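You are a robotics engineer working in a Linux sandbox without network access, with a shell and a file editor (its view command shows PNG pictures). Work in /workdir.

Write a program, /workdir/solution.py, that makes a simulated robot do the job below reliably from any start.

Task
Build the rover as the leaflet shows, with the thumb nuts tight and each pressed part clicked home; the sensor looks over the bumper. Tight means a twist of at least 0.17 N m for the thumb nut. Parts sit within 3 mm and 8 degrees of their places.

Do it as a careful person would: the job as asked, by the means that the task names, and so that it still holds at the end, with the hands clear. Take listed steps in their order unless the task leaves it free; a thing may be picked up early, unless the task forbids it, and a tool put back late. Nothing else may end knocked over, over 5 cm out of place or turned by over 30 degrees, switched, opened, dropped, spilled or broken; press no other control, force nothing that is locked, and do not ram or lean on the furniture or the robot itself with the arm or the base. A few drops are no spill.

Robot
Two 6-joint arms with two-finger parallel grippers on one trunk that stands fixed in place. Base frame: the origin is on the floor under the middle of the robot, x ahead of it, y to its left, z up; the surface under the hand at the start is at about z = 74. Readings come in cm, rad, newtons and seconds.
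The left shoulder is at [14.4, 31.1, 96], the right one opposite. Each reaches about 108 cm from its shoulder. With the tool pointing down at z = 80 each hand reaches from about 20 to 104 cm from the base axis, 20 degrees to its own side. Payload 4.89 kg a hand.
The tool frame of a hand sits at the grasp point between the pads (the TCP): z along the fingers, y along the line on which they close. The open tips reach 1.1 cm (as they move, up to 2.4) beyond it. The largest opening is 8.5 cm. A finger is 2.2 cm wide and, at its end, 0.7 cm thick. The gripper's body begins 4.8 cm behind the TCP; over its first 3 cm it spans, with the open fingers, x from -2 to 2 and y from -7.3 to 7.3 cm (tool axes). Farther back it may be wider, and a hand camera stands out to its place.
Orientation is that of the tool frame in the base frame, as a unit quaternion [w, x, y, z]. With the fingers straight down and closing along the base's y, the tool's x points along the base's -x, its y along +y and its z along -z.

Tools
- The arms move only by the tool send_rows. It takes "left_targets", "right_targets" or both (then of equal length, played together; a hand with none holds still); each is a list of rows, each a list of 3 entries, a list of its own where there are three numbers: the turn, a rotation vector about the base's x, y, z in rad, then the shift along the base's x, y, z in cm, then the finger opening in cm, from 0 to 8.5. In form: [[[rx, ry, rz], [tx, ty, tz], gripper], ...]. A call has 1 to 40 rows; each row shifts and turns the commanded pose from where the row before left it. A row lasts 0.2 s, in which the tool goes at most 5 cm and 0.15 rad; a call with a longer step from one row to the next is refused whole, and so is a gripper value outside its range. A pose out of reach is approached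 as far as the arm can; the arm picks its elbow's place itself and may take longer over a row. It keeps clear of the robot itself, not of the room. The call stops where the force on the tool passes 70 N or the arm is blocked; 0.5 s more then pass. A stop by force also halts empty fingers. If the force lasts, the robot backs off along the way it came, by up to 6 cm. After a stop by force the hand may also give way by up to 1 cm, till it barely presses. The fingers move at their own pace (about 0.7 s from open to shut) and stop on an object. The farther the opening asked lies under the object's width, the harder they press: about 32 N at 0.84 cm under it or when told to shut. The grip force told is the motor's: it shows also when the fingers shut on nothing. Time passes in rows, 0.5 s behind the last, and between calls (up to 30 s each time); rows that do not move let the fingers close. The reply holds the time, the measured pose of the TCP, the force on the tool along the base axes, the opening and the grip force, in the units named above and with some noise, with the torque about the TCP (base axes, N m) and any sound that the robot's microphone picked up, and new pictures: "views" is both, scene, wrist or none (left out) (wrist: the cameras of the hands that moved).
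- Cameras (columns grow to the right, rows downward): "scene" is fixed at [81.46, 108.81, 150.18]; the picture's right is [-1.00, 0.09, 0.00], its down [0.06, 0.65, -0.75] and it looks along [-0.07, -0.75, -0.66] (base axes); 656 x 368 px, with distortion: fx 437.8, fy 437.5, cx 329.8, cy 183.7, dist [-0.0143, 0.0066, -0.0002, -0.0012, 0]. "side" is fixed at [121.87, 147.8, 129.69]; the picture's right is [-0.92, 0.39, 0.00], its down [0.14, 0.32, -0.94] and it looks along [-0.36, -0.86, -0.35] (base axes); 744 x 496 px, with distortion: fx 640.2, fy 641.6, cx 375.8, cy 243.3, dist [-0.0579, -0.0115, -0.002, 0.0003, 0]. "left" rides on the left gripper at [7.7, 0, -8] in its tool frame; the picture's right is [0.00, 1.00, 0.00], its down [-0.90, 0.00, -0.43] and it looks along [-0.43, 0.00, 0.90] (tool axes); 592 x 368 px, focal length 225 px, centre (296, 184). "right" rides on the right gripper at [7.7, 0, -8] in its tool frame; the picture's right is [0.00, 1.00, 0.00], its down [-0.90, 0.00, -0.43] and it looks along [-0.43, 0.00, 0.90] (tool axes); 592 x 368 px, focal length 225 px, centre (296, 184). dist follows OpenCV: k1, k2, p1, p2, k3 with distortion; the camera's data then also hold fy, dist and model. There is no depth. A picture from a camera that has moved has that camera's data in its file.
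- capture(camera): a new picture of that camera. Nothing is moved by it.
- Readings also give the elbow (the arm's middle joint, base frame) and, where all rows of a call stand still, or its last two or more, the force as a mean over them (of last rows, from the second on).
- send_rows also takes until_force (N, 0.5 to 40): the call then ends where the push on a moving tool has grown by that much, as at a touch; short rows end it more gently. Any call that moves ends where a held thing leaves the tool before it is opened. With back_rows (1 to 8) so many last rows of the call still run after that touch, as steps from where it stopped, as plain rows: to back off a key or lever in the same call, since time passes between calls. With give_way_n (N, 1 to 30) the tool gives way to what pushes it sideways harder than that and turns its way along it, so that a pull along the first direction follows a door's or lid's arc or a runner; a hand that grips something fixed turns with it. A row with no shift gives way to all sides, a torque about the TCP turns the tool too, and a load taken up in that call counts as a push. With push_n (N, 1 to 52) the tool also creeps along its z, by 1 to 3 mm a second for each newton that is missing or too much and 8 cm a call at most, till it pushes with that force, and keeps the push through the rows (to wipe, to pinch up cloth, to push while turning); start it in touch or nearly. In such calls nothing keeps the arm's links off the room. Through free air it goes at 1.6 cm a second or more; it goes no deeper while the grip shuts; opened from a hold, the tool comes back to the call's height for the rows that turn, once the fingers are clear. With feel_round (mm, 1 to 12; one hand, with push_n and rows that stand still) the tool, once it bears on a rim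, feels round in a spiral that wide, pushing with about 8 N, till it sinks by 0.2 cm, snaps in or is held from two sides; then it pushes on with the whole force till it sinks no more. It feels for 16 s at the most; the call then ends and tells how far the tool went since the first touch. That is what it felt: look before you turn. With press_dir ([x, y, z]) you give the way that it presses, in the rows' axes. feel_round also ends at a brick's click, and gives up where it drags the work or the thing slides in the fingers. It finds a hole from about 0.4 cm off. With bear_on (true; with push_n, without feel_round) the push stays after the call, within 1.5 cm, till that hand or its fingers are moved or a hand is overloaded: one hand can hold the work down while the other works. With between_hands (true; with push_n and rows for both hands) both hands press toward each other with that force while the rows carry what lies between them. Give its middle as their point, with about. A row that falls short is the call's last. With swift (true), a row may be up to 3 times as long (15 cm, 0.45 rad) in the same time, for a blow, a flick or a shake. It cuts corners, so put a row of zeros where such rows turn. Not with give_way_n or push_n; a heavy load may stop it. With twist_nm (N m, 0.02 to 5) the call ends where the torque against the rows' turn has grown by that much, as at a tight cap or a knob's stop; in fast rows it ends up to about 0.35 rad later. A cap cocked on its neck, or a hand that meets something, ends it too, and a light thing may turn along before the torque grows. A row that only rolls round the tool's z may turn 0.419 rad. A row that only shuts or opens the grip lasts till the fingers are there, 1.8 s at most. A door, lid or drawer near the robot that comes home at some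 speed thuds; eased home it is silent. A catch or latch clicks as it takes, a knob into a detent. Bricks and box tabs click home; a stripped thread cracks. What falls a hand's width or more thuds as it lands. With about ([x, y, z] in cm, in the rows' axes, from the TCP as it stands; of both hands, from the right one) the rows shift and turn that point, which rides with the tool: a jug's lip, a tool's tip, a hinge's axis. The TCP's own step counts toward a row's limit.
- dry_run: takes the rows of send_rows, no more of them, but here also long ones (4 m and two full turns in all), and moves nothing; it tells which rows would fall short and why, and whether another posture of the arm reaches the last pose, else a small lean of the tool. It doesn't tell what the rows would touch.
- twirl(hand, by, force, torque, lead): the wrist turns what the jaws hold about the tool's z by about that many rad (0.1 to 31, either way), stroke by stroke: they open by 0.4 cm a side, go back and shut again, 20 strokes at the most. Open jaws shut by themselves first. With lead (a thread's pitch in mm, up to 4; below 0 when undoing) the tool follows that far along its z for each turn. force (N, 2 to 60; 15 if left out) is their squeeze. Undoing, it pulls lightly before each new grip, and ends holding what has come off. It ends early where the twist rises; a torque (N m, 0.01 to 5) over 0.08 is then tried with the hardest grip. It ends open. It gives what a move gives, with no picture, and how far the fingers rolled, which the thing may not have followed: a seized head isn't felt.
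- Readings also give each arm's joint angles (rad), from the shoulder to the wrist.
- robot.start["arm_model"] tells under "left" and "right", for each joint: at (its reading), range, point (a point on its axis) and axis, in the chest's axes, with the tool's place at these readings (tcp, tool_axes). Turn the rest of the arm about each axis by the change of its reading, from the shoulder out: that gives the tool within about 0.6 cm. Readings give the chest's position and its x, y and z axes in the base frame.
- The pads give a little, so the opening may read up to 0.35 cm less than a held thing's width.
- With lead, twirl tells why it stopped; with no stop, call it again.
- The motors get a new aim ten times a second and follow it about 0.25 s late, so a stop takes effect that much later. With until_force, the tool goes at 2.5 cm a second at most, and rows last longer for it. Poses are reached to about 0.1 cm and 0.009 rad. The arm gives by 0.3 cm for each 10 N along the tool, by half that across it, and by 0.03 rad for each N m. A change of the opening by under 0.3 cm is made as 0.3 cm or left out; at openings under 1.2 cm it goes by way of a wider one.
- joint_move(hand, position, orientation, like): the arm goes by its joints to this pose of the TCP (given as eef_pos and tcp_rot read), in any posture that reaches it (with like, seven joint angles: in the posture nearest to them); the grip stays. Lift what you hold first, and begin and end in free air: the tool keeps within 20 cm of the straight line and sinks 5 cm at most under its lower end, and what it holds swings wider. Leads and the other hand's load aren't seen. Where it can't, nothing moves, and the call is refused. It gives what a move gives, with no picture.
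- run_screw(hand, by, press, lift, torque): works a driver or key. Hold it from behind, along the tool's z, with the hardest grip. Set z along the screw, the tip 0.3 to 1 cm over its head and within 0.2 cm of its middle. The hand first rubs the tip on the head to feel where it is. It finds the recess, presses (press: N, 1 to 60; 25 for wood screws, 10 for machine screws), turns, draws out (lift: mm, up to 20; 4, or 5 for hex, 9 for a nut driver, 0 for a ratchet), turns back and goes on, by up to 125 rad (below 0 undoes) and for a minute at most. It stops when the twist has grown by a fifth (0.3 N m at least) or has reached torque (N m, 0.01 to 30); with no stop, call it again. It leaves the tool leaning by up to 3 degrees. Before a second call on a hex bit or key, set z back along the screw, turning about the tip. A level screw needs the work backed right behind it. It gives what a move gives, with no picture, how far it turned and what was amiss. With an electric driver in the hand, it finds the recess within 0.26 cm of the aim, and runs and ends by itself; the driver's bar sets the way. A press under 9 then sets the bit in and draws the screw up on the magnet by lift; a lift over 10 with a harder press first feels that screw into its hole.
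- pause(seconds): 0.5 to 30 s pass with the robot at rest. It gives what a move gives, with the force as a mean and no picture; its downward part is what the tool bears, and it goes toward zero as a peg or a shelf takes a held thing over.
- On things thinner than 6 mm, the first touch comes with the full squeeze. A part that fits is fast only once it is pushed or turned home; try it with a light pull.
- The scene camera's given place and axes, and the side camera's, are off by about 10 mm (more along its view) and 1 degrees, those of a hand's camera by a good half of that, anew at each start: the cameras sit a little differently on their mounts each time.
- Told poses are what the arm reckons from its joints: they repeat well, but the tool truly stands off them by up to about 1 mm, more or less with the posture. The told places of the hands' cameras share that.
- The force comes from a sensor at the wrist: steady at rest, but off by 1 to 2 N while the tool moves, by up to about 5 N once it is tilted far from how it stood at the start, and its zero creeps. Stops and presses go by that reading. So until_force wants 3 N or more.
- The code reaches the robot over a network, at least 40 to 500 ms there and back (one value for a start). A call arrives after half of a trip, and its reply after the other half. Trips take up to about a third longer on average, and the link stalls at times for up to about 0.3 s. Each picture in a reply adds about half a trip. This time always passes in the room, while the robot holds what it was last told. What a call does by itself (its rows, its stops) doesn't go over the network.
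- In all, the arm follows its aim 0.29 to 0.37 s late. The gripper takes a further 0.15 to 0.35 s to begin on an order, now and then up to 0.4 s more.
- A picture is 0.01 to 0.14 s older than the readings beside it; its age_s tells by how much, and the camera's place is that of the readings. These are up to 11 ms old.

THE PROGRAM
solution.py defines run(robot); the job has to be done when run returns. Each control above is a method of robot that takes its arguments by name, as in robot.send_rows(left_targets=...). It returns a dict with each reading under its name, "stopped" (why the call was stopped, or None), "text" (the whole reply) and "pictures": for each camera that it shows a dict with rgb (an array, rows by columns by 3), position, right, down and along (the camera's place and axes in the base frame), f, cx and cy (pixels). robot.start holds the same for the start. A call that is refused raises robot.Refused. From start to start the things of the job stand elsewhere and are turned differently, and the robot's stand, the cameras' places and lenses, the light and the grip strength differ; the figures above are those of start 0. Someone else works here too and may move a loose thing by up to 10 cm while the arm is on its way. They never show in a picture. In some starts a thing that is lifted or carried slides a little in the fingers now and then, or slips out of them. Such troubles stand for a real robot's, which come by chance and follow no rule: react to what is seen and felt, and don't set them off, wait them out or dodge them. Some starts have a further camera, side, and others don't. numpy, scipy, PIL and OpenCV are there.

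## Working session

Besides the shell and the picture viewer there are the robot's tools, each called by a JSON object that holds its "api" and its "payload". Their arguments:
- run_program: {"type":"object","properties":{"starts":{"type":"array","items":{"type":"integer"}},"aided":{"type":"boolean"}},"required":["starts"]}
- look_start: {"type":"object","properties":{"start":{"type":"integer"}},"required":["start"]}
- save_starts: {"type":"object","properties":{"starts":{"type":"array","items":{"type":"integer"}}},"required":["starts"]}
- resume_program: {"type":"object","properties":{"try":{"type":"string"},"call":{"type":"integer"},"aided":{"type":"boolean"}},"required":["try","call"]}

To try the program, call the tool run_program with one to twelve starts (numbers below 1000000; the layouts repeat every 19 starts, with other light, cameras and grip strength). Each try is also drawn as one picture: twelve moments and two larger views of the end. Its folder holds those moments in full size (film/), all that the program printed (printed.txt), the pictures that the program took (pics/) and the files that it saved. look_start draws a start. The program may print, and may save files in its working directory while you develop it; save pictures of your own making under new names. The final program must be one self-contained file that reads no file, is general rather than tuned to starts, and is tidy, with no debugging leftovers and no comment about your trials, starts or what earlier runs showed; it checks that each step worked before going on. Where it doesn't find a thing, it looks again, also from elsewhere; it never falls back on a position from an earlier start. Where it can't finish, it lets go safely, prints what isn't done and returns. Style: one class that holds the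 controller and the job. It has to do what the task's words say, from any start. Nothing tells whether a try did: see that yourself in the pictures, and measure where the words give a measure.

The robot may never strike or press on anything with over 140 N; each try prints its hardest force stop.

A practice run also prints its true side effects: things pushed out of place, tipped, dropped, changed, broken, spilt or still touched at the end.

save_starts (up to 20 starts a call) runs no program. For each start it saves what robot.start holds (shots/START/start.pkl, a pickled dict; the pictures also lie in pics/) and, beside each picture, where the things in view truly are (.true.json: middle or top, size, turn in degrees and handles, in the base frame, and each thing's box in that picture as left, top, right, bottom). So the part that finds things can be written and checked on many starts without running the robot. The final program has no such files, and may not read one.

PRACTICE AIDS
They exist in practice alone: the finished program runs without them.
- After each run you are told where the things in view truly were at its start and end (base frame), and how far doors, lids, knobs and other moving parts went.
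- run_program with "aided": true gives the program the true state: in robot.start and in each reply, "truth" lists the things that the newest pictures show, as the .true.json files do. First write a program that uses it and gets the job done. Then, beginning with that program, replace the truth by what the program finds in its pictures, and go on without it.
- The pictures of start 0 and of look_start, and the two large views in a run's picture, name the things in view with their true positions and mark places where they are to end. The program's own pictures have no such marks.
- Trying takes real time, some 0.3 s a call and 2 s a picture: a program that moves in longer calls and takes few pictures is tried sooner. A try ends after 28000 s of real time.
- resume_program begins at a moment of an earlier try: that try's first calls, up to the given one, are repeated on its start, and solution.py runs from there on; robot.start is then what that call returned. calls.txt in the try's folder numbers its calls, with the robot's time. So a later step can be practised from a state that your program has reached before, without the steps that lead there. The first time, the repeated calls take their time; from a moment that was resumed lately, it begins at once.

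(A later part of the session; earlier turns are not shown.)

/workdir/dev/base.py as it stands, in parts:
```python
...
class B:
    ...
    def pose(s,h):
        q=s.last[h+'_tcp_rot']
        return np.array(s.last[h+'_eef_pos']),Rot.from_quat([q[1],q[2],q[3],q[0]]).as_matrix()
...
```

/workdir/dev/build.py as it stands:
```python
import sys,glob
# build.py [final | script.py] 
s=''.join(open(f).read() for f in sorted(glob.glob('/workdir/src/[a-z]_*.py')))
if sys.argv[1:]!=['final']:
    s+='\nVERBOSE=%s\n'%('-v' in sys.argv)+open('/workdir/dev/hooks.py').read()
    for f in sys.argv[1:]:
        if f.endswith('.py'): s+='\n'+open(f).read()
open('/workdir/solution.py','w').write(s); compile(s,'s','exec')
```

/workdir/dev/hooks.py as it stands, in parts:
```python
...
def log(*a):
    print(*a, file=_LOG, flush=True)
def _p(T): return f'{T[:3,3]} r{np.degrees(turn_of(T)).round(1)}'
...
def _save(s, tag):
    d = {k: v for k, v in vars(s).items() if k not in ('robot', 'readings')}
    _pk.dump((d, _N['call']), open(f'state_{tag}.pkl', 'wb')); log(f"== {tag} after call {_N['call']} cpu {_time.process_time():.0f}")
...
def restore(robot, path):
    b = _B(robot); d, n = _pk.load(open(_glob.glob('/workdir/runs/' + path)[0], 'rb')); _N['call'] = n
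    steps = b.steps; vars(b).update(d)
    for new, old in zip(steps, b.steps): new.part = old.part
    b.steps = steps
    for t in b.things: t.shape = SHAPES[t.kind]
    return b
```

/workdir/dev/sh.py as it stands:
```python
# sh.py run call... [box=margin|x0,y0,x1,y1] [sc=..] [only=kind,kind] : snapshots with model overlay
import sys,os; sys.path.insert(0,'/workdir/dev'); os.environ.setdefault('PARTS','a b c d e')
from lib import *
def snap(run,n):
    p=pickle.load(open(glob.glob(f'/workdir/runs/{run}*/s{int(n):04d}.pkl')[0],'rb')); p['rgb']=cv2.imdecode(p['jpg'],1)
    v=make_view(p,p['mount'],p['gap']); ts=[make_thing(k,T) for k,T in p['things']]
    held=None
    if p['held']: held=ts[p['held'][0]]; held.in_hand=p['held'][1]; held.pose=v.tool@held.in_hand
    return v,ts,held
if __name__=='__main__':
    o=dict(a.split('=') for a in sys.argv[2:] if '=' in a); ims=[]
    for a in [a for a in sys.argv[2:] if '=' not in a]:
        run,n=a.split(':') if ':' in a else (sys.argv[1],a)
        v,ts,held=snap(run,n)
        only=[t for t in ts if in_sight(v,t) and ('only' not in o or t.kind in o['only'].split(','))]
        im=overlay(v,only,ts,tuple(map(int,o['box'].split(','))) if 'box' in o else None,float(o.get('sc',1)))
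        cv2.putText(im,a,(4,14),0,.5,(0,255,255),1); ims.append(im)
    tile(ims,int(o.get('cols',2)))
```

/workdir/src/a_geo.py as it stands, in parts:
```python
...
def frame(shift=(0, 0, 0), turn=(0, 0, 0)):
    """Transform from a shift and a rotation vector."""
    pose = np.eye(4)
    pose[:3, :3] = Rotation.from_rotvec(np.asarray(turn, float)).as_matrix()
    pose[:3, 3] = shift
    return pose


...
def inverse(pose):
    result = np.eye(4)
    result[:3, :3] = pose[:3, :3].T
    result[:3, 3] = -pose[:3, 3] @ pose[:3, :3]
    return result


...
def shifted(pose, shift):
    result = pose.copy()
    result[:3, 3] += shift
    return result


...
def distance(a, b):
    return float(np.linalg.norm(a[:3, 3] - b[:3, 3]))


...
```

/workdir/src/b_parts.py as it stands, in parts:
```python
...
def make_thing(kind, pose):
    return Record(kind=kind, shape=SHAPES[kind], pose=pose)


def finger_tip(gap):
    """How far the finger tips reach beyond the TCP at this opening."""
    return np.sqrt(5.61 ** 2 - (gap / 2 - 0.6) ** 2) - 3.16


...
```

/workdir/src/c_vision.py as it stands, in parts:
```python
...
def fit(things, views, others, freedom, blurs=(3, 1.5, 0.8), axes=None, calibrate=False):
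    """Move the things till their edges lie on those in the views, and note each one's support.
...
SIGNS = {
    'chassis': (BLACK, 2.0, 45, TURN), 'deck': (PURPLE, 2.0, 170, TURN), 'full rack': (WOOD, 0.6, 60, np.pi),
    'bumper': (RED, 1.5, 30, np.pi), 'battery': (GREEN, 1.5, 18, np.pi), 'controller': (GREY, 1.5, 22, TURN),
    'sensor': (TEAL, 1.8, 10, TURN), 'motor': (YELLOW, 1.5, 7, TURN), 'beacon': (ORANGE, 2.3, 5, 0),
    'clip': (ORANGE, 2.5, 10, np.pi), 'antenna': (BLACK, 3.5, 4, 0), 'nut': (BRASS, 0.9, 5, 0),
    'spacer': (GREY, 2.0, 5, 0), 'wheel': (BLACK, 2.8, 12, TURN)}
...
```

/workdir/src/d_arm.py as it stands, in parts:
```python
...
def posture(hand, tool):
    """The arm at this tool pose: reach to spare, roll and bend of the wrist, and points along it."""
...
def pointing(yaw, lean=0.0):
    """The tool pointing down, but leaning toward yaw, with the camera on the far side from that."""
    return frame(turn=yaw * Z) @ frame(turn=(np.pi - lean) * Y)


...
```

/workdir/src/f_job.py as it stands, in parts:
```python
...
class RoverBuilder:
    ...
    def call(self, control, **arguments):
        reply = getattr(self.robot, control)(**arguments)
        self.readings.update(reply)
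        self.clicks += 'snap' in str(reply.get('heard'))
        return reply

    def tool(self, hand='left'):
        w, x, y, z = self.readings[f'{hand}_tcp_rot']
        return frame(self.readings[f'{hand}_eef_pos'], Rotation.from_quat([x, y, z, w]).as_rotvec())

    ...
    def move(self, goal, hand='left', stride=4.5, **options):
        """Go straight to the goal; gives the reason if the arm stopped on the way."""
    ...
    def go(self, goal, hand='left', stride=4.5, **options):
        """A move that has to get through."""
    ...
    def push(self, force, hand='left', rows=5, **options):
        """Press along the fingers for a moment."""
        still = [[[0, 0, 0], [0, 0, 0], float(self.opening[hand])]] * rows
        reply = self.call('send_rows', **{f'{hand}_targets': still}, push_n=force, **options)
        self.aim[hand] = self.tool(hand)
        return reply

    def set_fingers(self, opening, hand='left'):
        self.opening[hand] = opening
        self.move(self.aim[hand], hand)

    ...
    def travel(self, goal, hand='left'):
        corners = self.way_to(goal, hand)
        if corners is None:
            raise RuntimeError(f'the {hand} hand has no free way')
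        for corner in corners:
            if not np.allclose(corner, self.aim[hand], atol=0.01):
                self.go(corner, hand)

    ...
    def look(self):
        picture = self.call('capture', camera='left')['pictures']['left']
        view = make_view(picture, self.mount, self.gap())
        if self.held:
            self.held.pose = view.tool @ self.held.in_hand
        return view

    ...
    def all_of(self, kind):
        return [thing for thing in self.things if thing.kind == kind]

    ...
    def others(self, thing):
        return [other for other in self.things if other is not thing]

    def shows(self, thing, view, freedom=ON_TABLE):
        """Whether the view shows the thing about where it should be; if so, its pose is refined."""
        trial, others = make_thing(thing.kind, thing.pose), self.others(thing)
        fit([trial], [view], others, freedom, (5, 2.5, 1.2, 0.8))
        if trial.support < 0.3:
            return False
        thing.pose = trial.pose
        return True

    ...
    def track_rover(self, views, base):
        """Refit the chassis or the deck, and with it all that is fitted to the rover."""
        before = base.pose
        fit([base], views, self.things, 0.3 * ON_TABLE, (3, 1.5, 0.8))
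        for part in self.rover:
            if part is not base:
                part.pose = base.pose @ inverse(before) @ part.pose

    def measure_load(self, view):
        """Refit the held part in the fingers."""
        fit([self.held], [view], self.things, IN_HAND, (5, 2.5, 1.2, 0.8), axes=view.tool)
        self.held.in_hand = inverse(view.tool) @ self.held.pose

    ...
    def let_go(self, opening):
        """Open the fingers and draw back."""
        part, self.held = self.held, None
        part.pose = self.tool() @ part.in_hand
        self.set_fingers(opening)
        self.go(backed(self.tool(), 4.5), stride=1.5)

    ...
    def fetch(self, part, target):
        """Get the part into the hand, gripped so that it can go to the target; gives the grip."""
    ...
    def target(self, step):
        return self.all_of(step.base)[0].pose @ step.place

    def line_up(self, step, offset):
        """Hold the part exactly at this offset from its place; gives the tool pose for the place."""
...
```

{"api": "resume_program", "payload": {"try": "011_start0", "call": 256}}

```text
start 0: the program ran to its end; ended at 451 s after 8 calls; force stops 0; side effects: rover nut is still touched; picture: runs/012_start0/film.png
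truly, at the start (base frame, cm): rover chassis middle [82.7, 34.1, 77.4], turned -110.0 degrees; gear motor middle [94.0, 44.2, 75.2], turned 45.0 degrees; gear motor middle [100.0, 42.1, 75.2], turned 25.0 degrees; rover battery middle [105.6, 60.3, 75.1], turned -142.0 degrees; spacer middle [70.2, 27.2, 75.8], turned -119.0 degrees; spacer middle [63.1, 30.2, 75.8], turned -102.0 degrees; spacer middle [65.8, 19.4, 75.8], turned -105.0 degrees; rover deck middle [73.5, 9.7, 76.3], turned -152.0 degrees; motor clip middle [93.7, 54.7, 75.5], turned -135.0 degrees; rover wheel middle [112.0, 52.5, 77.6], turned -57.0 degrees; motor clip middle [88.6, 49.9, 75.5], turned -134.0 degrees; rover wheel middle [107.2, 49.8, 77.6], turned -57.0 degrees; bumper middle [84.8, 55.6, 75.1], turned -143.0 degrees; thumb nut middle [50.5, 19.6, 74.6], turned -167.0 degrees; thumb nut middle [52.9, 10.6, 74.6], turned -155.0 degrees; thumb nut middle [44.8, 14.6, 74.6], turned -106.0 degrees
truly, at the end (base frame, cm): rover chassis middle [86.6, 38.3, 77.4], turned -64.0 degrees; gear motor middle [84.6, 41.7, 76.8], turned 118.0 degrees; gear motor middle [88.0, 34.6, 76.8], turned 109.0 degrees; rover battery middle [90.5, 40.2, 76.5], turned 115.0 degrees; spacer middle [93.7, 41.7, 77.2], turned -93.0 degrees; spacer middle [80.2, 40.3, 77.2], turned -75.0 degrees; spacer middle [84.1, 32.0, 77.2], turned -85.0 degrees; rover deck middle [87.8, 38.9, 79.8], turned -65.0 degrees; motor clip middle [88.2, 34.1, 77.0], turned -64.0 degrees; rover wheel middle [112.0, 52.5, 77.6], turned -57.0 degrees; motor clip middle [84.3, 42.2, 77.0], turned -64.0 degrees; rover wheel middle [107.2, 49.8, 77.6], turned -57.0 degrees; bumper middle [79.5, 34.9, 76.6], turned -64.0 degrees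; thumb nut middle [80.1, 40.3, 80.5], turned -8.0 degrees; thumb nut middle [52.9, 10.6, 74.6], turned -155.0 degrees; thumb nut middle [44.8, 14.6, 74.6], turned -106.0 degrees
```

```bash
cd /workdir; cat runs/012_start0/log.txt | cut -c1-300; cat runs/012_start0/printed.txt | tail -5
```

```text
  #257 t438.1 send_ l n5 [0 0 0] {'push_n': 6} -> [79.98, 40.15, 82.64] F[-0.1  0.   3.8] M[-0.06  0.21  0.05] g2.48/31.9  
  #258 t441.4 send_ l n12 [0 0 0] {'push_n': 6} -> [79.94, 40.08, 82.2] F[-1.1 -1.6  3.5] M[-0.07  0.08 -0.3 ] g2.48/31.8  
   allow [5.411, -0.524] roll -2.401585618941768 q6 2.4
  #259 t443.2 send_ l n5 [0 0 0] {'push_n': 6, 'twist_nm': 0.25} -> [80.11, 40.19, 82.19] F[ 2.7 -0.3  3.9] M[-0.04  0.12  0.05] g2.44/32.1  
   allow [4.363, -1.571] roll -1.4172129591037952 q6 1.419
  #260 t445.1 send_ l n5 [0 0 0] {'push_n': 6, 'twist_nm': 0.25} -> [80.24, 40.11, 82.17] F[ 4.9 -1.   5.2] M[-0.12 -0.02  0.04] g2.44/32.2  
   allow [3.316, -2.618] roll -0.41487806916491116 q6 0.414
  #261 t447.0 send_ l n5 [0 0 0] {'push_n': 6, 'twist_nm': 0.25} -> [80.13, 40.05, 82.15] F[ 2.5 -2.9  5.5] M[-0.22  0.1   0.05] g2.44/31.1  
   allow [2.443, -3.665] roll 0.5790092225435136 q6 -0.579
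  #262 t448.8 send_ l n5 [0 0 0] {'push_n': 6, 'twist_nm': 0.25} -> [80.02, 40.04, 82.12] F[-2.3 -2.3  5. ] M[-0.05  0.14  0.06] g2.44/31.8  
   allow [1.396, -4.538] roll 1.5844984620305633 q6 -1.585
  #263 t450.7 send_ l n5 [0 0 0] {'push_n': 6, 'twist_nm': 0.25} -> [79.96, 40.16, 82.1] F[-3.   0.8  6. ] M[-0.1   0.2   0.08] g2.44/31.3  
   allow [0.349, -5.585] roll 2.5863888070997563 q6 -2.587
  #264 look
```

```bash
cd /workdir
cat > /tmp/x.py <<'E'
def spin(b,angle,per=0.2,**o):
    n=int(np.ceil(abs(angle)/per)); z=b.tool()[:3,2]
    r=b.call('send_rows',left_targets=[[(z*angle/n).tolist(),[0,0,0],b.opening['left']]]*n,**o)
    log('   q6',r['left_joint angles'][-1])
def run(robot):
    b=restore(robot,'011_start0/state_12*'); _N['call']=257
    b.push(1)
    r=b.call('twirl',hand='left',by=31,lead=1.25,torque=0.07); log(r['stopped'], r['left_joint angles'][-1])
    if not r['stopped']: r=b.call('twirl',hand='left',by=12,lead=1.25,torque=0.07); log(r['stopped'], r['left_joint angles'][-1])
    b.held=None
    v=b.look(); b.track_rover([v],b.all_of('deck')[0])
    b.aim['left']=b.tool()
    b.set_fingers(0)
    for k in range(8): spin(b,0.08,0.04)
    b.look()
E
python3 dev/build.py /tmp/x.py
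```

```text
(no output)
```

{"api": "resume_program", "payload": {"try": "012_start0", "call": 257}}

```text
start 0: the program ran to its end; ended at 572 s after 14 calls; force stops 0; side effects: rover nut is still touched; picture: runs/013_start0/film.png
truly, at the start (base frame, cm): rover chassis middle [82.7, 34.1, 77.4], turned -110.0 degrees; gear motor middle [94.0, 44.2, 75.2], turned 45.0 degrees; gear motor middle [100.0, 42.1, 75.2], turned 25.0 degrees; rover battery middle [105.6, 60.3, 75.1], turned -142.0 degrees; spacer middle [70.2, 27.2, 75.8], turned -119.0 degrees; spacer middle [63.1, 30.2, 75.8], turned -102.0 degrees; spacer middle [65.8, 19.4, 75.8], turned -105.0 degrees; rover deck middle [73.5, 9.7, 76.3], turned -152.0 degrees; motor clip middle [93.7, 54.7, 75.5], turned -135.0 degrees; rover wheel middle [112.0, 52.5, 77.6], turned -57.0 degrees; motor clip middle [88.6, 49.9, 75.5], turned -134.0 degrees; rover wheel middle [107.2, 49.8, 77.6], turned -57.0 degrees; bumper middle [84.8, 55.6, 75.1], turned -143.0 degrees; thumb nut middle [50.5, 19.6, 74.6], turned -167.0 degrees; thumb nut middle [52.9, 10.6, 74.6], turned -155.0 degrees; thumb nut middle [44.8, 14.6, 74.6], turned -106.0 degrees
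truly, at the end (base frame, cm): rover chassis middle [83.0, 34.2, 77.4], turned -111.0 degrees; gear motor middle [84.1, 38.0, 76.8], turned 67.0 degrees; gear motor middle [81.2, 30.6, 76.8], turned 70.0 degrees; rover battery middle [87.0, 32.7, 76.5], turned 68.0 degrees; spacer middle [90.3, 31.3, 77.2], turned -140.0 degrees; spacer middle [80.1, 40.2, 77.2], turned -122.0 degrees; spacer middle [76.7, 31.7, 77.3], turned -132.0 degrees; rover deck middle [84.3, 33.7, 79.8], turned -112.0 degrees; motor clip middle [81.0, 30.1, 77.0], turned -111.0 degrees; rover wheel middle [112.0, 52.5, 77.6], turned -57.0 degrees; motor clip middle [84.3, 38.5, 77.0], turned -111.0 degrees; rover wheel middle [107.2, 49.8, 77.6], turned -57.0 degrees; bumper middle [75.6, 37.0, 76.6], turned -111.0 degrees; thumb nut middle [80.0, 40.2, 80.1], turned -101.0 degrees; thumb nut middle [52.9, 10.6, 74.6], turned -155.0 degrees; thumb nut middle [44.8, 14.6, 74.6], turned -106.0 degrees
```

```bash
cd /workdir; cat runs/013_start0/log.txt | cut -c1-300; cat runs/013_start0/printed.txt | tail -5
```

```text
  #258 t440.2 send_ l n5 [0 0 0] {'push_n': 1} -> [79.97, 40.15, 82.62] F[0.8 0.6 1. ] M[-0.11  0.16  0.05] g2.48/31.8  
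  #259 t507.4 twirl l n0  {'hand': 'left', 'by': 31, 'lead': 1.25, 'torque': 0.07} -> [80.03, 40.24, 82.4] F[1.  0.8 0.4] M[-0.13  0.18  0.05] g3.75/0.2 {'fingers rolled': 18.326, 'strokes': 7} 
None -2.611
  #260 t559.7 twirl l n0  {'hand': 'left', 'by': 12, 'lead': 1.25, 'torque': 0.07} -> [79.97, 40.28, 82.28] F[ 0.2  0.9 -0.2] M[-0.15  0.04  0.03] g3.73/0.0 {'fingers rolled': 12.008, 'strokes': 5} 
None -2.053
  #261 look
 track deck sup0.53 d [-0.13  0.01  0.  ] r[-0.   0.  -0.9]
  #262 t561.6 send_ l n1 [0. 0. 0.]  -> [79.98, 40.28, 82.29] F[ 0.4  1.1 -0.2] M[-0.17  0.09  0.02] g2.44/31.9  
  #263 t562.9 send_ l n2 [0 0 0]  -> [79.98, 40.29, 82.28] F[ 0.6  1.1 -0.2] M[-0.15  0.1   0.06] g2.44/31.5  
   q6 -2.128
  #264 t564.1 send_ l n2 [0 0 0]  -> [79.98, 40.29, 82.28] F[ 1.   0.7 -0.2] M[-0.1   0.15  0.03] g2.44/31.7  
   q6 -2.211
  #265 t565.4 send_ l n2 [0 0 0]  -> [79.98, 40.29, 82.28] F[ 0.9  1.  -0.1] M[-0.14  0.16  0.06] g2.44/31.6  
   q6 -2.286
  #266 t566.7 send_ l n2 [0 0 0]  -> [79.98, 40.28, 82.28] F[ 1.4  1.4 -0.3] M[-0.11  0.19  0.06] g2.44/31.8  
   q6 -2.368
  #267 t568.0 send_ l n2 [0 0 0]  -> [79.98, 40.29, 82.28] F[ 0.2  0.9 -0.2] M[-0.12  0.06  0.04] g2.44/32.0  
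   q6 -2.445
  #268 t569.2 send_ l n2 [0 0 0]  -> [79.97, 40.29, 82.28] F[ 0.5  1.2 -0.3] M[-0.14  0.11  0.04] g2.44/31.8  
   q6 -2.529
  #269 t570.5 send_ l n2 [0 0 0]  -> [79.97, 40.29, 82.28] F[ 0.5  1.1 -0.1] M[-0.14  0.1   0.05] g2.44/31.9  
   q6 -2.606
  #270 t571.8 send_ l n2 [0 0 0]  -> [79.97, 40.29, 82.28] F[ 0.5  1.1 -0.4] M[-0.17  0.11  0.06] g2.44/31.4  
   q6 -2.69
  #271 look
```

```bash
cd /workdir; cat > /tmp/x.py <<'E'
def spin(b,angle,per=0.2,**o):
    n=int(np.ceil(abs(angle)/per)); z=b.tool()[:3,2]
    r=b.call('send_rows',left_targets=[[(z*angle/n).tolist(),[0,0,0],b.opening['left']]]*n,**o)
    log('   q6',r['left_joint angles'][-1])
def run(robot):
    b=restore(robot,'011_start0/state_12*'); _N['call']=261
    b.held=None
    r=b.call('twirl',hand='left',by=15,lead=1.0,torque=0.07); log(r['stopped'], r['left_joint angles'][-1])
    v=b.look(); b.track_rover([v],b.all_of('deck')[0])
    b.aim['left']=b.tool()
    b.set_fingers(0)
    for k in range(8): spin(b,0.06,0.03)
    b.set_fingers(3.7)
    v=b.look(); b.track_rover([v],b.all_of('deck')[0])
E
python3 dev/build.py /tmp/x.py
```

```text
(no output)
```

{"api": "resume_program", "payload": {"try": "013_start0", "call": 261}}

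```text
start 0: the program ran to its end; ended at 621 s after 13 calls; force stops 0; side effects: none; picture: runs/014_start0/film.png
truly, at the start (base frame, cm): rover chassis middle [82.7, 34.1, 77.4], turned -110.0 degrees; gear motor middle [94.0, 44.2, 75.2], turned 45.0 degrees; gear motor middle [100.0, 42.1, 75.2], turned 25.0 degrees; rover battery middle [105.6, 60.3, 75.1], turned -142.0 degrees; spacer middle [70.2, 27.2, 75.8], turned -119.0 degrees; spacer middle [63.1, 30.2, 75.8], turned -102.0 degrees; spacer middle [65.8, 19.4, 75.8], turned -105.0 degrees; rover deck middle [73.5, 9.7, 76.3], turned -152.0 degrees; motor clip middle [93.7, 54.7, 75.5], turned -135.0 degrees; rover wheel middle [112.0, 52.5, 77.6], turned -57.0 degrees; motor clip middle [88.6, 49.9, 75.5], turned -134.0 degrees; rover wheel middle [107.2, 49.8, 77.6], turned -57.0 degrees; bumper middle [84.8, 55.6, 75.1], turned -143.0 degrees; thumb nut middle [50.5, 19.6, 74.6], turned -167.0 degrees; thumb nut middle [52.9, 10.6, 74.6], turned -155.0 degrees; thumb nut middle [44.8, 14.6, 74.6], turned -106.0 degrees
truly, at the end (base frame, cm): rover chassis middle [83.0, 34.1, 77.4], turned -111.0 degrees; gear motor middle [84.1, 37.9, 76.8], turned 60.0 degrees; gear motor middle [81.3, 30.5, 76.8], turned 87.0 degrees; rover battery middle [87.0, 32.6, 76.5], turned 68.0 degrees; spacer middle [90.3, 31.3, 77.2], turned -140.0 degrees; spacer middle [80.1, 40.2, 77.2], turned -122.0 degrees; spacer middle [76.7, 31.7, 77.2], turned -133.0 degrees; rover deck middle [84.3, 33.6, 79.8], turned -112.0 degrees; motor clip middle [81.0, 30.0, 77.0], turned -111.0 degrees; rover wheel middle [112.0, 52.5, 77.6], turned -57.0 degrees; motor clip middle [84.3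, 38.4, 77.0], turned -111.0 degrees; rover wheel middle [107.2, 49.8, 77.6], turned -57.0 degrees; bumper middle [75.7, 37.0, 76.6], turned -111.0 degrees; thumb nut middle [80.1, 40.2, 80.0], turned -164.0 degrees; thumb nut middle [52.9, 10.6, 74.6], turned -155.0 degrees; thumb nut middle [44.8, 14.6, 74.6], turned -106.0 degrees
```

```bash
cd /workdir; cat runs/014_start0/log.txt | cut -c1-300; cat runs/014_start0/printed.txt | tail -5
```

```text
  #262 t607.0 twirl l n0  {'hand': 'left', 'by': 15, 'lead': 1.0, 'torque': 0.07} -> [80.01, 40.25, 82.18] F[ 0.8  1.3 -0.1] M[-0.18  0.14  0.01] g3.73/0.0 {'fingers rolled': 7.156, 'strokes': 5} STOP o the torque asked for
the twist at the wrist rose to the torque asked for -0.216
  #263 look
 track deck sup0.55 d [-0.09  0.02  0.  ] r[-0.   0.  -0.8]
  #264 t609.0 send_ l n1 [0. 0. 0.]  -> [80.01, 40.25, 82.18] F[0.5 1.  0.4] M[-0.18  0.11  0.  ] g2.44/31.8  
  #265 t610.2 send_ l n2 [0 0 0]  -> [80.01, 40.25, 82.18] F[0.8 0.6 0.4] M[-0.23  0.09  0.13] g2.44/32.1  
   q6 -0.278
  #266 t611.5 send_ l n2 [0 0 0]  -> [80.01, 40.25, 82.18] F[0.7 1.5 0.3] M[-0.28  0.12  0.13] g2.39/31.0  
   q6 -0.333
  #267 t612.7 send_ l n2 [0 0 0]  -> [80.01, 40.26, 82.18] F[-0.1  1.1  0.5] M[-0.19  0.09  0.14] g2.39/31.5  
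   q6 -0.394
  #268 t614.0 send_ l n2 [0 0 0]  -> [80.01, 40.26, 82.18] F[0.  1.3 0.3] M[-0.14  0.05  0.17] g2.39/31.6  
   q6 -0.454
  #269 t615.2 send_ l n2 [0 0 0]  -> [80.02, 40.26, 82.18] F[0.4 0.2 0.4] M[-0.13  0.11  0.15] g2.39/31.9  
   q6 -0.513
  #270 t616.5 send_ l n2 [0 0 0]  -> [80.02, 40.26, 82.18] F[0.1 0.9 0.7] M[-0.15  0.1   0.26] g2.39/32.1  
   q6 -0.572
  #271 t617.7 send_ l n2 [0 0 0]  -> [80.02, 40.26, 82.18] F[ 0.7  1.2 -0.1] M[-0.18  0.11  0.25] g2.44/31.7  
   q6 -0.634
  #272 t619.0 send_ l n2 [0 0 0]  -> [80.02, 40.27, 82.18] F[0.7 1.1 0.1] M[-0.13  0.09  0.31] g2.44/31.9  
   q6 -0.695
  #273 t620.4 send_ l n1 [0. 0. 0.]  -> [80.02, 40.27, 82.17] F[0.8 0.8 0.4] M[-0.1   0.14  0.02] g3.73/0.0  
  #274 look
 track deck sup0.50 d [-0.01  0.01  0.  ] r[-0.   0.  -0.1]
```

```bash
cd /workdir
python3 - <<'E'
p='src/f_job.py'; s=open(p).read()
s=s.replace("""        trial, others = make_thing(thing.kind, thing.pose), self.others(thing)
""","""        trial, others = make_thing(thing.kind, thing.pose), self.others(thing)
        freedom = freedom * [1, 1, 1, 1, 1, SIGNS[thing.kind][3] > 0]
""")
open(p,'w').write(s)
E
cat > /tmp/x.py <<'E'
def rel(b,st): return _p(inverse(b.target(st))@st.part.pose)
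def run(robot):
    b=restore(robot,'006_start0/state_04*')
    st=b.steps[4]
    st.part=min(b.all_of('wheel'),key=lambda p: distance(p.pose,b.rover[0].pose))
    g=b.fetch(st.part,b.target(st))
    _save(b,'fetched')
    out=b.target(st)[:3,0]
    tool=b.line_up(st,1.7*out)
    log('camera side',tool[:3,0]@out, 'err',_p(inverse(shifted(tool,1.7*out))@b.tool()))
    _save(b,'lined')
    for d in (1.1,0.6,0.2,-0.2):
        b.move(shifted(tool,d*out),stride=0.1)
        v=b.look(); b.measure_load(v); b.track_rover([v],b.rover[0]); log('REL',d,rel(b,st))
    b.let_go(g.release)
    v=b.look(); b.track_rover([v],b.rover[0]); fit([st.part],[v],b.things,np.array([.3,.3,.3,.1,.1,.1])); log('REL',rel(b,st))
    _save(b,'slid')
E
python3 dev/build.py /tmp/x.py
```

```text
(no output)
```

{"api": "resume_program", "payload": {"try": "006_start0", "call": 111}}

```text
start 0: the program ran to its end; ended at 233 s after 36 calls; force stops 0; side effects: none; picture: runs/015_start0/film.png
truly, at the start (base frame, cm): rover chassis middle [82.7, 34.1, 77.4], turned -110.0 degrees; gear motor middle [94.0, 44.2, 75.2], turned 45.0 degrees; gear motor middle [100.0, 42.1, 75.2], turned 25.0 degrees; rover battery middle [105.6, 60.3, 75.1], turned -142.0 degrees; spacer middle [70.2, 27.2, 75.8], turned -119.0 degrees; spacer middle [63.1, 30.2, 75.8], turned -102.0 degrees; spacer middle [65.8, 19.4, 75.8], turned -105.0 degrees; rover deck middle [73.5, 9.7, 76.3], turned -152.0 degrees; motor clip middle [93.7, 54.7, 75.5], turned -135.0 degrees; rover wheel middle [112.0, 52.5, 77.6], turned -57.0 degrees; motor clip middle [88.6, 49.9, 75.5], turned -134.0 degrees; rover wheel middle [107.2, 49.8, 77.6], turned -57.0 degrees; bumper middle [84.8, 55.6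, 75.1], turned -143.0 degrees; thumb nut middle [50.5, 19.6, 74.6], turned -167.0 degrees; thumb nut middle [52.9, 10.6, 74.6], turned -155.0 degrees; thumb nut middle [44.8, 14.6, 74.6], turned -106.0 degrees
truly, at the end (base frame, cm): rover chassis middle [82.8, 34.1, 77.4], turned -110.0 degrees; gear motor middle [83.8, 37.9, 76.8], turned 31.0 degrees; gear motor middle [81.1, 30.5, 76.8], turned 2.0 degrees; rover battery middle [105.6, 60.3, 75.1], turned -142.0 degrees; spacer middle [70.2, 27.2, 75.8], turned -119.0 degrees; spacer middle [63.1, 30.2, 75.8], turned -102.0 degrees; spacer middle [65.8, 19.4, 75.8], turned -105.0 degrees; rover deck middle [73.5, 9.7, 76.3], turned -152.0 degrees; motor clip middle [80.9, 30.0, 77.0], turned -110.0 degrees; rover wheel middle [111.8, 52.9, 77.6], turned 122.0 degrees; motor clip middle [84.0, 38.4, 77.0], turned -110.0 degrees; rover wheel middle [80.0, 27.4, 76.8], turned -19.0 degrees; bumper middle [84.8, 55.6, 75.1], turned -143.0 degrees; thumb nut middle [50.5, 19.6, 74.6], turned -167.0 degrees; thumb nut middle [52.9, 10.6, 74.6], turned -155.0 degrees; thumb nut middle [44.8, 14.6, 74.6], turned -106.0 degrees
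```

```bash
cd /workdir; cat runs/015_start0/log.txt | sed 's/send_ l //' | cut -c1-170; cat runs/015_start0/printed.txt | tail -5
```

```text
 pick wheel at [107.25  49.85  77.62] w5.6 lean35 spare1.8 roll-0.4
  #112 t182.2 n7 [23.95 18.25 -2.26]  -> [104.63, 48.23, 82.01] F[ 1.3 -0.2  1.5] M[-0.04  0.22  0.13] g6.92/0.0  
  #113 look
 shows wheel True d [-0.06 -0.04  0.  ] r[-0. -0. -0.]
  #114 t183.7 n1 [ 0.51  0.38 -0.82]  -> [105.19, 48.58, 81.2] F[ 0.8 -0.5  1.9] M[-0.02  0.21  0.1 ] g6.92/0.2  
  #115 t186.0 n7 [ 1.68  1.1  -2.87] {'until_force': 8} -> [106.85, 49.74, 78.33] F[ 1.1 -0.2  2.3] M[-0.06  0.29  0.12] g6.92/0.1  
  #116 t187.5 n1 [0. 0. 0.]  -> [106.84, 49.73, 78.35] F[ 1.1 -0.1  2.8] M[-0.07  0.28  0.12] g5.59/32.0  
  #117 t188.9 n3 [0. 0. 3.]  -> [106.83, 49.72, 81.32] F[ 1.1 -0.2  1. ] M[-0.03  0.21  0.11] g5.59/31.5  
  #118 look
 load wheel sup0.61 d [ 0.04 -0.   -0.08] r[-0.1  0.5  0.1]
  #119 t191.7 n2 [-1.5  -0.11  7.72]  -> [105.35, 49.62, 89.0] F[ 1.1 -0.1  1.3] M[-0.06  0.22  0.1 ] g5.59/32.1  
  #120 t194.4 n9 [-22.85 -30.17   0.  ]  -> [82.49, 19.5, 89.01] F[1.2 0.3 0.5] M[-0.02  0.21  0.03] g5.59/31.6  
  #121 t195.8 n3 [ 0.    0.   -9.52]  -> [82.53, 19.43, 79.51] F[1.5 0.5 0.7] M[-0.03  0.26  0.01] g5.59/32.1  
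  #122 look
 load wheel sup0.73 d [-0.    0.    0.01] r[-0.4 -0.   0.2]
  #123 t197.3 n1 [-0.01  0.   -1.2 ]  -> [82.47, 19.43, 78.33] F[1.6 0.3 1.1] M[-0.01  0.28  0.06] g5.59/31.9  
  #124 t200.4 n11 [ 0.   0.  -1.1] {'until_force': 3.5} -> [82.49, 19.43, 77.53] F[1.3 0.  2.2] M[0.   0.22 0.06] g5.59/32.1  STOP : the force on the tool changed by as m
  #125 t201.9 n1 [0. 0. 0.]  -> [82.48, 19.43, 77.53] F[1.1 0.  1.4] M[0.01 0.24 0.07] g6.92/0.1  
  #126 t203.5 n4 [-2.62  0.04  3.66]  -> [79.84, 19.51, 81.19] F[1.3 0.1 0.6] M[0.02 0.22 0.05] g6.92/0.0  
 pick wheel at [82.95 19.37 76.8 ] w5.6 lean0 spare12.4 roll-0.1
  #127 t205.5 n5 [ 3.08 -0.1   1.21]  -> [82.96, 19.4, 82.44] F[0.8 0.4 0.7] M[-0.04  0.12  0.04] g6.92/0.1  
  #128 look
 shows wheel True d [ 0.02 -0.34  0.  ] r[-0.  -0.   0.5]
  #129 t207.0 n1 [-0.02  0.34 -1.  ]  -> [82.91, 19.74, 81.42] F[0.8 0.  1. ] M[0.   0.14 0.02] g6.92/0.1  
  #130 t209.4 n7 [-0.   0.  -3.5] {'until_force': 8} -> [82.92, 19.76, 77.91] F[0.9 0.5 0.7] M[-0.05  0.13  0.04] g6.92/0.1  
  #131 t210.8 n1 [0. 0. 0.]  -> [82.92, 19.76, 77.91] F[1.1 0.5 1. ] M[-0.04  0.15  0.04] g5.52/31.3  
  #132 t212.3 n3 [0. 0. 3.]  -> [82.91, 19.74, 80.89] F[ 0.9 -0.1  0.1] M[ 0.03  0.15 -0.01] g5.52/31.5  
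== fetched after call 132 cpu 4
  #133 t215.6 n9 [-3.63  6.21 -1.44]  -> [79.33, 25.97, 79.49] F[0.8 0.  0.5] M[0.04 0.14 0.03] g5.52/32.5  
  #134 t217.1 n3 [ 0.   0.  -1.5]  -> [79.36, 25.98, 77.95] F[0.6 0.5 0.6] M[-0.05  0.1   0.03] g5.52/31.5  
  #135 look
 load wheel sup0.48 d [-0.01  0.01  0.01] r[ 0.1  0.4 -0.2]
 track chassis sup0.47 d [ 0.1  -0.12  0.  ] r[-0.   0.   1.9]
  #136 t218.8 n1 [ 0.09 -0.15  0.01]  -> [79.47, 25.78, 77.95] F[0.7 0.4 0.8] M[-0.06  0.1   0.02] g5.52/32.2  
camera side 0.9997455604793468 err [-0.04 -0.08  0.02] r[ 0.2 -0.1  0.1]
== lined after call 136 cpu 5
  #137 t221.2 n7 [0.21 0.56 0.  ]  -> [79.61, 26.35, 78.01] F[ 0.8 -0.2  0.3] M[0.06 0.14 0.03] g5.52/32.3  
  #138 look
 load wheel sup0.49 d [-0.01  0.    0.02] r[ 0.1  0.  -0.1]
 track chassis sup0.35 d [-0.15  0.06 -0.  ] r[ 0.  -0.  -0.9]
REL 1.1 [1.22 0.05 0.04] r[ 0.4 -0.   0.9]
  #139 t223.9 n6 [0.18 0.47 0.  ]  -> [79.84, 26.82, 77.97] F[-0.1 -0.2  0.5] M[0.03 0.09 0.02] g5.52/31.5  
  #140 look
 load wheel sup0.48 d [ 0.02 -0.   -0.05] r[ 0.   0.3 -0. ]
 track chassis sup0.53 d [-0.14  0.06 -0.  ] r[-0. -0. -1.]
REL 0.6 [0.83 0.17 0.01] r[ 0.4 -0.3  1.9]
  #141 t226.3 n5 [0.14 0.37 0.  ]  -> [79.97, 27.19, 77.97] F[-0.4 -0.3  0.6] M[0.03 0.14 0.04] g5.52/32.0  
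  #142 look
 load wheel sup0.48 d [-0.02  0.    0.06] r[ 0.2 -0.5  0. ]
 track chassis sup0.46 d [ 0.02  0.02 -0.  ] r[-0.   0.   0.2]
REL 0.2 [ 0.43  0.15 -0.04] r[0.6 0.2 1.7]
  #143 t228.5 n4 [0.14 0.37 0.  ]  -> [80.12, 27.48, 77.97] F[-0.9 -2.4  0.8] M[0.02 0.12 0.05] g5.52/31.9  
  #144 look
 load wheel sup0.51 d [-0.01  0.    0.02] r[ 0.2 -0.1  0. ]
 track chassis sup0.51 d [-0.06  0.03 -0.  ] r[0.  0.  0.2]
REL -0.2 [ 0.12  0.12 -0.06] r[0.8 0.2 1.4]
  #145 t230.9 n1 [0. 0. 0.]  -> [80.13, 27.59, 77.95] F[ 0.8 -0.2  0.4] M[0.04 0.11 0.03] g6.37/0.0  
  #146 t232.4 n3 [0.09 0.01 4.48]  -> [80.22, 27.56, 82.45] F[ 0.7 -0.2  0.5] M[0.03 0.12 0.01] g6.37/0.1  
  #147 look
 track chassis sup0.49 d [0.17 0.   0.  ] r[ 0. -0. -0.]
REL [-0.03  0.08 -0.03] r[ 0.3 -1.5  1.7]
== slid after call 147 cpu 6
```

```bash
cd /workdir; python3 dev/sh.py 015 135 138 144 147 only=wheel,chassis,motor,clip box=100,70,500,368 sc=1.6
```

```text
(no output)
```

View /tmp/a.png

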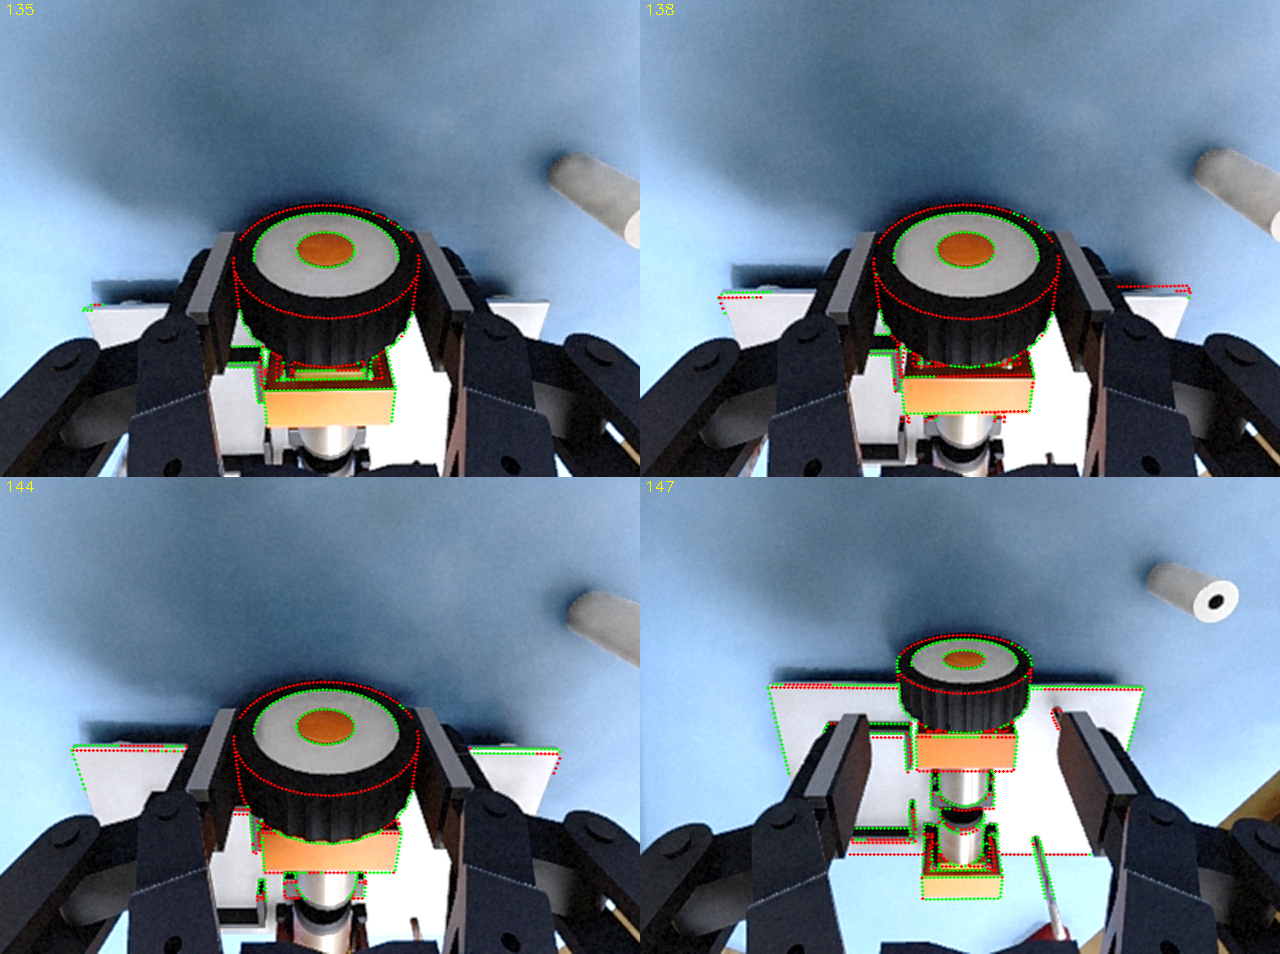

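```bash
cd /workdir; cat > /tmp/x.py <<'E'
def rel(b,st): return _p(inverse(b.target(st))@st.part.pose)
def run(robot):
    b=restore(robot,'015_start0/state_slid*')
    st=b.steps[4]; ch=b.rover[0]
    cands=[ch.pose@frame((4.35,0,3.45+finger_tip(7.4)))@pointing(y) for y in (np.pi/2,-np.pi/2)]
    T=min(cands,key=lambda t:abs(posture('left',t).roll))
    b.opening['left']=8.0
    b.travel(shifted(T,3*Z))
    v=b.look(); b.track_rover([v],ch); fit([st.part],[v],b.things,np.array([.3,.3,.3,.1,.1,.1])); log('REL',rel(b,st))
    cands=[ch.pose@frame((4.35,0,3.45+finger_tip(7.4)))@pointing(y) for y in (np.pi/2,-np.pi/2)]
    T=min(cands,key=lambda t:abs(posture('left',t).roll))
    b.go(shifted(T,2*Z))
    b.move(T,stride=.2,until_force=5)
    b.look()
    for g in (7.5,7.2,6.9,6.0):
        b.set_fingers(g); b.call('pause',seconds=0.5)
    b.look()
    b.set_fingers(8.0)
    b.go(shifted(T,3*Z))
    v=b.look(); b.track_rover([v],ch); fit([st.part],[v],b.things,np.array([.3,.3,.3,.1,.1,.1])); log('REL',rel(b,st))
    _save(b,'squeezed')
E
python3 dev/build.py /tmp/x.py
```

```text
(no output)
```

{"api": "resume_program", "payload": {"try": "015_start0", "call": 147}}

```text
start 0: the program ran to its end; ended at 267 s after 19 calls; force stops 0; side effects: none; picture: runs/016_start0/film.png
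truly, at the start (base frame, cm): rover chassis middle [82.7, 34.1, 77.4], turned -110.0 degrees; gear motor middle [94.0, 44.2, 75.2], turned 45.0 degrees; gear motor middle [100.0, 42.1, 75.2], turned 25.0 degrees; rover battery middle [105.6, 60.3, 75.1], turned -142.0 degrees; spacer middle [70.2, 27.2, 75.8], turned -119.0 degrees; spacer middle [63.1, 30.2, 75.8], turned -102.0 degrees; spacer middle [65.8, 19.4, 75.8], turned -105.0 degrees; rover deck middle [73.5, 9.7, 76.3], turned -152.0 degrees; motor clip middle [93.7, 54.7, 75.5], turned -135.0 degrees; rover wheel middle [112.0, 52.5, 77.6], turned -57.0 degrees; motor clip middle [88.6, 49.9, 75.5], turned -134.0 degrees; rover wheel middle [107.2, 49.8, 77.6], turned -57.0 degrees; bumper middle [84.8, 55.6, 75.1], turned -143.0 degrees; thumb nut middle [50.5, 19.6, 74.6], turned -167.0 degrees; thumb nut middle [52.9, 10.6, 74.6], turned -155.0 degrees; thumb nut middle [44.8, 14.6, 74.6], turned -106.0 degrees
truly, at the end (base frame, cm): rover chassis middle [82.8, 34.1, 77.4], turned -110.0 degrees; gear motor middle [83.8, 37.9, 76.8], turned 70.0 degrees; gear motor middle [81.1, 30.4, 76.8], turned 15.0 degrees; rover battery middle [105.6, 60.3, 75.1], turned -142.0 degrees; spacer middle [70.2, 27.2, 75.8], turned -119.0 degrees; spacer middle [63.1, 30.2, 75.8], turned -102.0 degrees; spacer middle [65.8, 19.4, 75.8], turned -105.0 degrees; rover deck middle [73.5, 9.7, 76.3], turned -152.0 degrees; motor clip middle [80.9, 30.0, 77.0], turned -110.0 degrees; rover wheel middle [111.8, 52.9, 77.6], turned 122.0 degrees; motor clip middle [84.0, 38.4, 77.0], turned -110.0 degrees; rover wheel middle [80.1, 27.5, 76.8], turned -19.0 degrees; bumper middle [84.8, 55.6, 75.1], turned -143.0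 degrees; thumb nut middle [50.5, 19.6, 74.6], turned -167.0 degrees; thumb nut middle [52.9, 10.6, 74.6], turned -155.0 degrees; thumb nut middle [44.8, 14.6, 74.6], turned -106.0 degrees
```

```bash
cd /workdir; cat runs/016_start0/log.txt | sed 's/send_ l //' | cut -c1-170; cat runs/016_start0/printed.txt | tail -5; python3 dev/sh.py 016 $(ls runs/016_start0/s0*.pkl | sed 's/.*s0//;s/.pkl//') only=wheel,chassis,motor,clip box=130,70,470,330 sc=1.8
```

```text
  #148 t234.9 n1 [0.   0.   2.55]  -> [80.22, 27.59, 85.04] F[0.9 0.2 0.4] M[-0.02  0.13  0.02] g8.05/0.0  
  #149 t238.0 n11 [0.85 2.59 0.  ]  -> [81.1, 30.18, 85.03] F[0.6 0.  0.7] M[0.02 0.1  0.03] g8.05/0.0  
  #150 t239.1 n1 [ 0.    0.   -3.03]  -> [81.13, 30.18, 81.96] F[0.9 0.1 0.7] M[-0.01  0.14  0.03] g8.05/0.0  
  #151 look
 track chassis sup0.61 d [-0.01 -0.01 -0.  ] r[ 0.  -0.   0.1]
REL [ 0.04 -0.    0.1 ] r[0.7 0.4 1.4]
  #152 t240.6 n1 [-0.16 -0.02 -0.99]  -> [80.92, 30.21, 80.95] F[0.6 0.  1. ] M[0.01 0.11 0.07] g8.05/0.2  
  #153 t243.4 n10 [ 0.  0. -2.] {'until_force': 5} -> [80.92, 30.2, 78.96] F[1.4 0.3 0.7] M[-0.03  0.22  0.03] g8.05/0.0  
  #154 look
  #155 t245.0 n1 [0. 0. 0.]  -> [80.91, 30.19, 78.97] F[ 0.6 -0.3  0.6] M[-0.03  0.18  0.01] g7.57/0.7  
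  #156 t246.2 pause l n0  {'seconds': 0.5} -> [80.91, 30.19, 78.97] F[ 0.8 -0.3  0.7] M[-0.04  0.2   0.02] g7.57/0.6  
  #157 t248.0 n1 [0. 0. 0.]  -> [80.92, 30.19, 79.0] F[1.3 0.3 1.1] M[-0.02  0.18  0.02] g7.52/7.2  
  #158 t249.2 pause l n0  {'seconds': 0.5} -> [80.92, 30.19, 79.0] F[1.4 0.4 1.4] M[-0.04  0.19  0.02] g7.52/7.3  
  #159 t255.0 n1 [0. 0. 0.]  -> [80.95, 30.19, 79.08] F[0.7 0.1 3.1] M[-0.01  0.18  0.02] g7.43/15.3  
  #160 t256.2 pause l n0  {'seconds': 0.5} -> [80.95, 30.19, 79.08] F[0.7 0.  3.2] M[-0.01  0.19  0.02] g7.43/14.9  
  #161 t262.1 n1 [0. 0. 0.]  -> [80.94, 30.19, 79.13] F[0.1 0.3 4.3] M[-0.05  0.18  0.03] g7.41/28.5 {'heard': 'snap'} 
  #162 t263.3 pause l n0  {'seconds': 0.5} -> [80.94, 30.19, 79.13] F[0.2 0.5 4.2] M[-0.07  0.18  0.03] g7.41/29.1  
  #163 look
  #164 t265.2 n1 [0. 0. 0.]  -> [80.91, 30.19, 78.94] F[1.  0.1 0. ] M[-0.01  0.16  0.05] g8.07/0.0  
  #165 t266.2 n1 [0. 0. 3.]  -> [80.93, 30.21, 81.97] F[0.9 0.  0.3] M[-0.01  0.15  0.02] g8.07/0.0  
  #166 look
 track chassis sup0.59 d [-0.02 -0.01 -0.  ] r[-0.  -0.  -0.1]
REL [-0.03  0.02  0.08] r[1.8 0.3 1.3]
== squeezed after call 166 cpu 2
```

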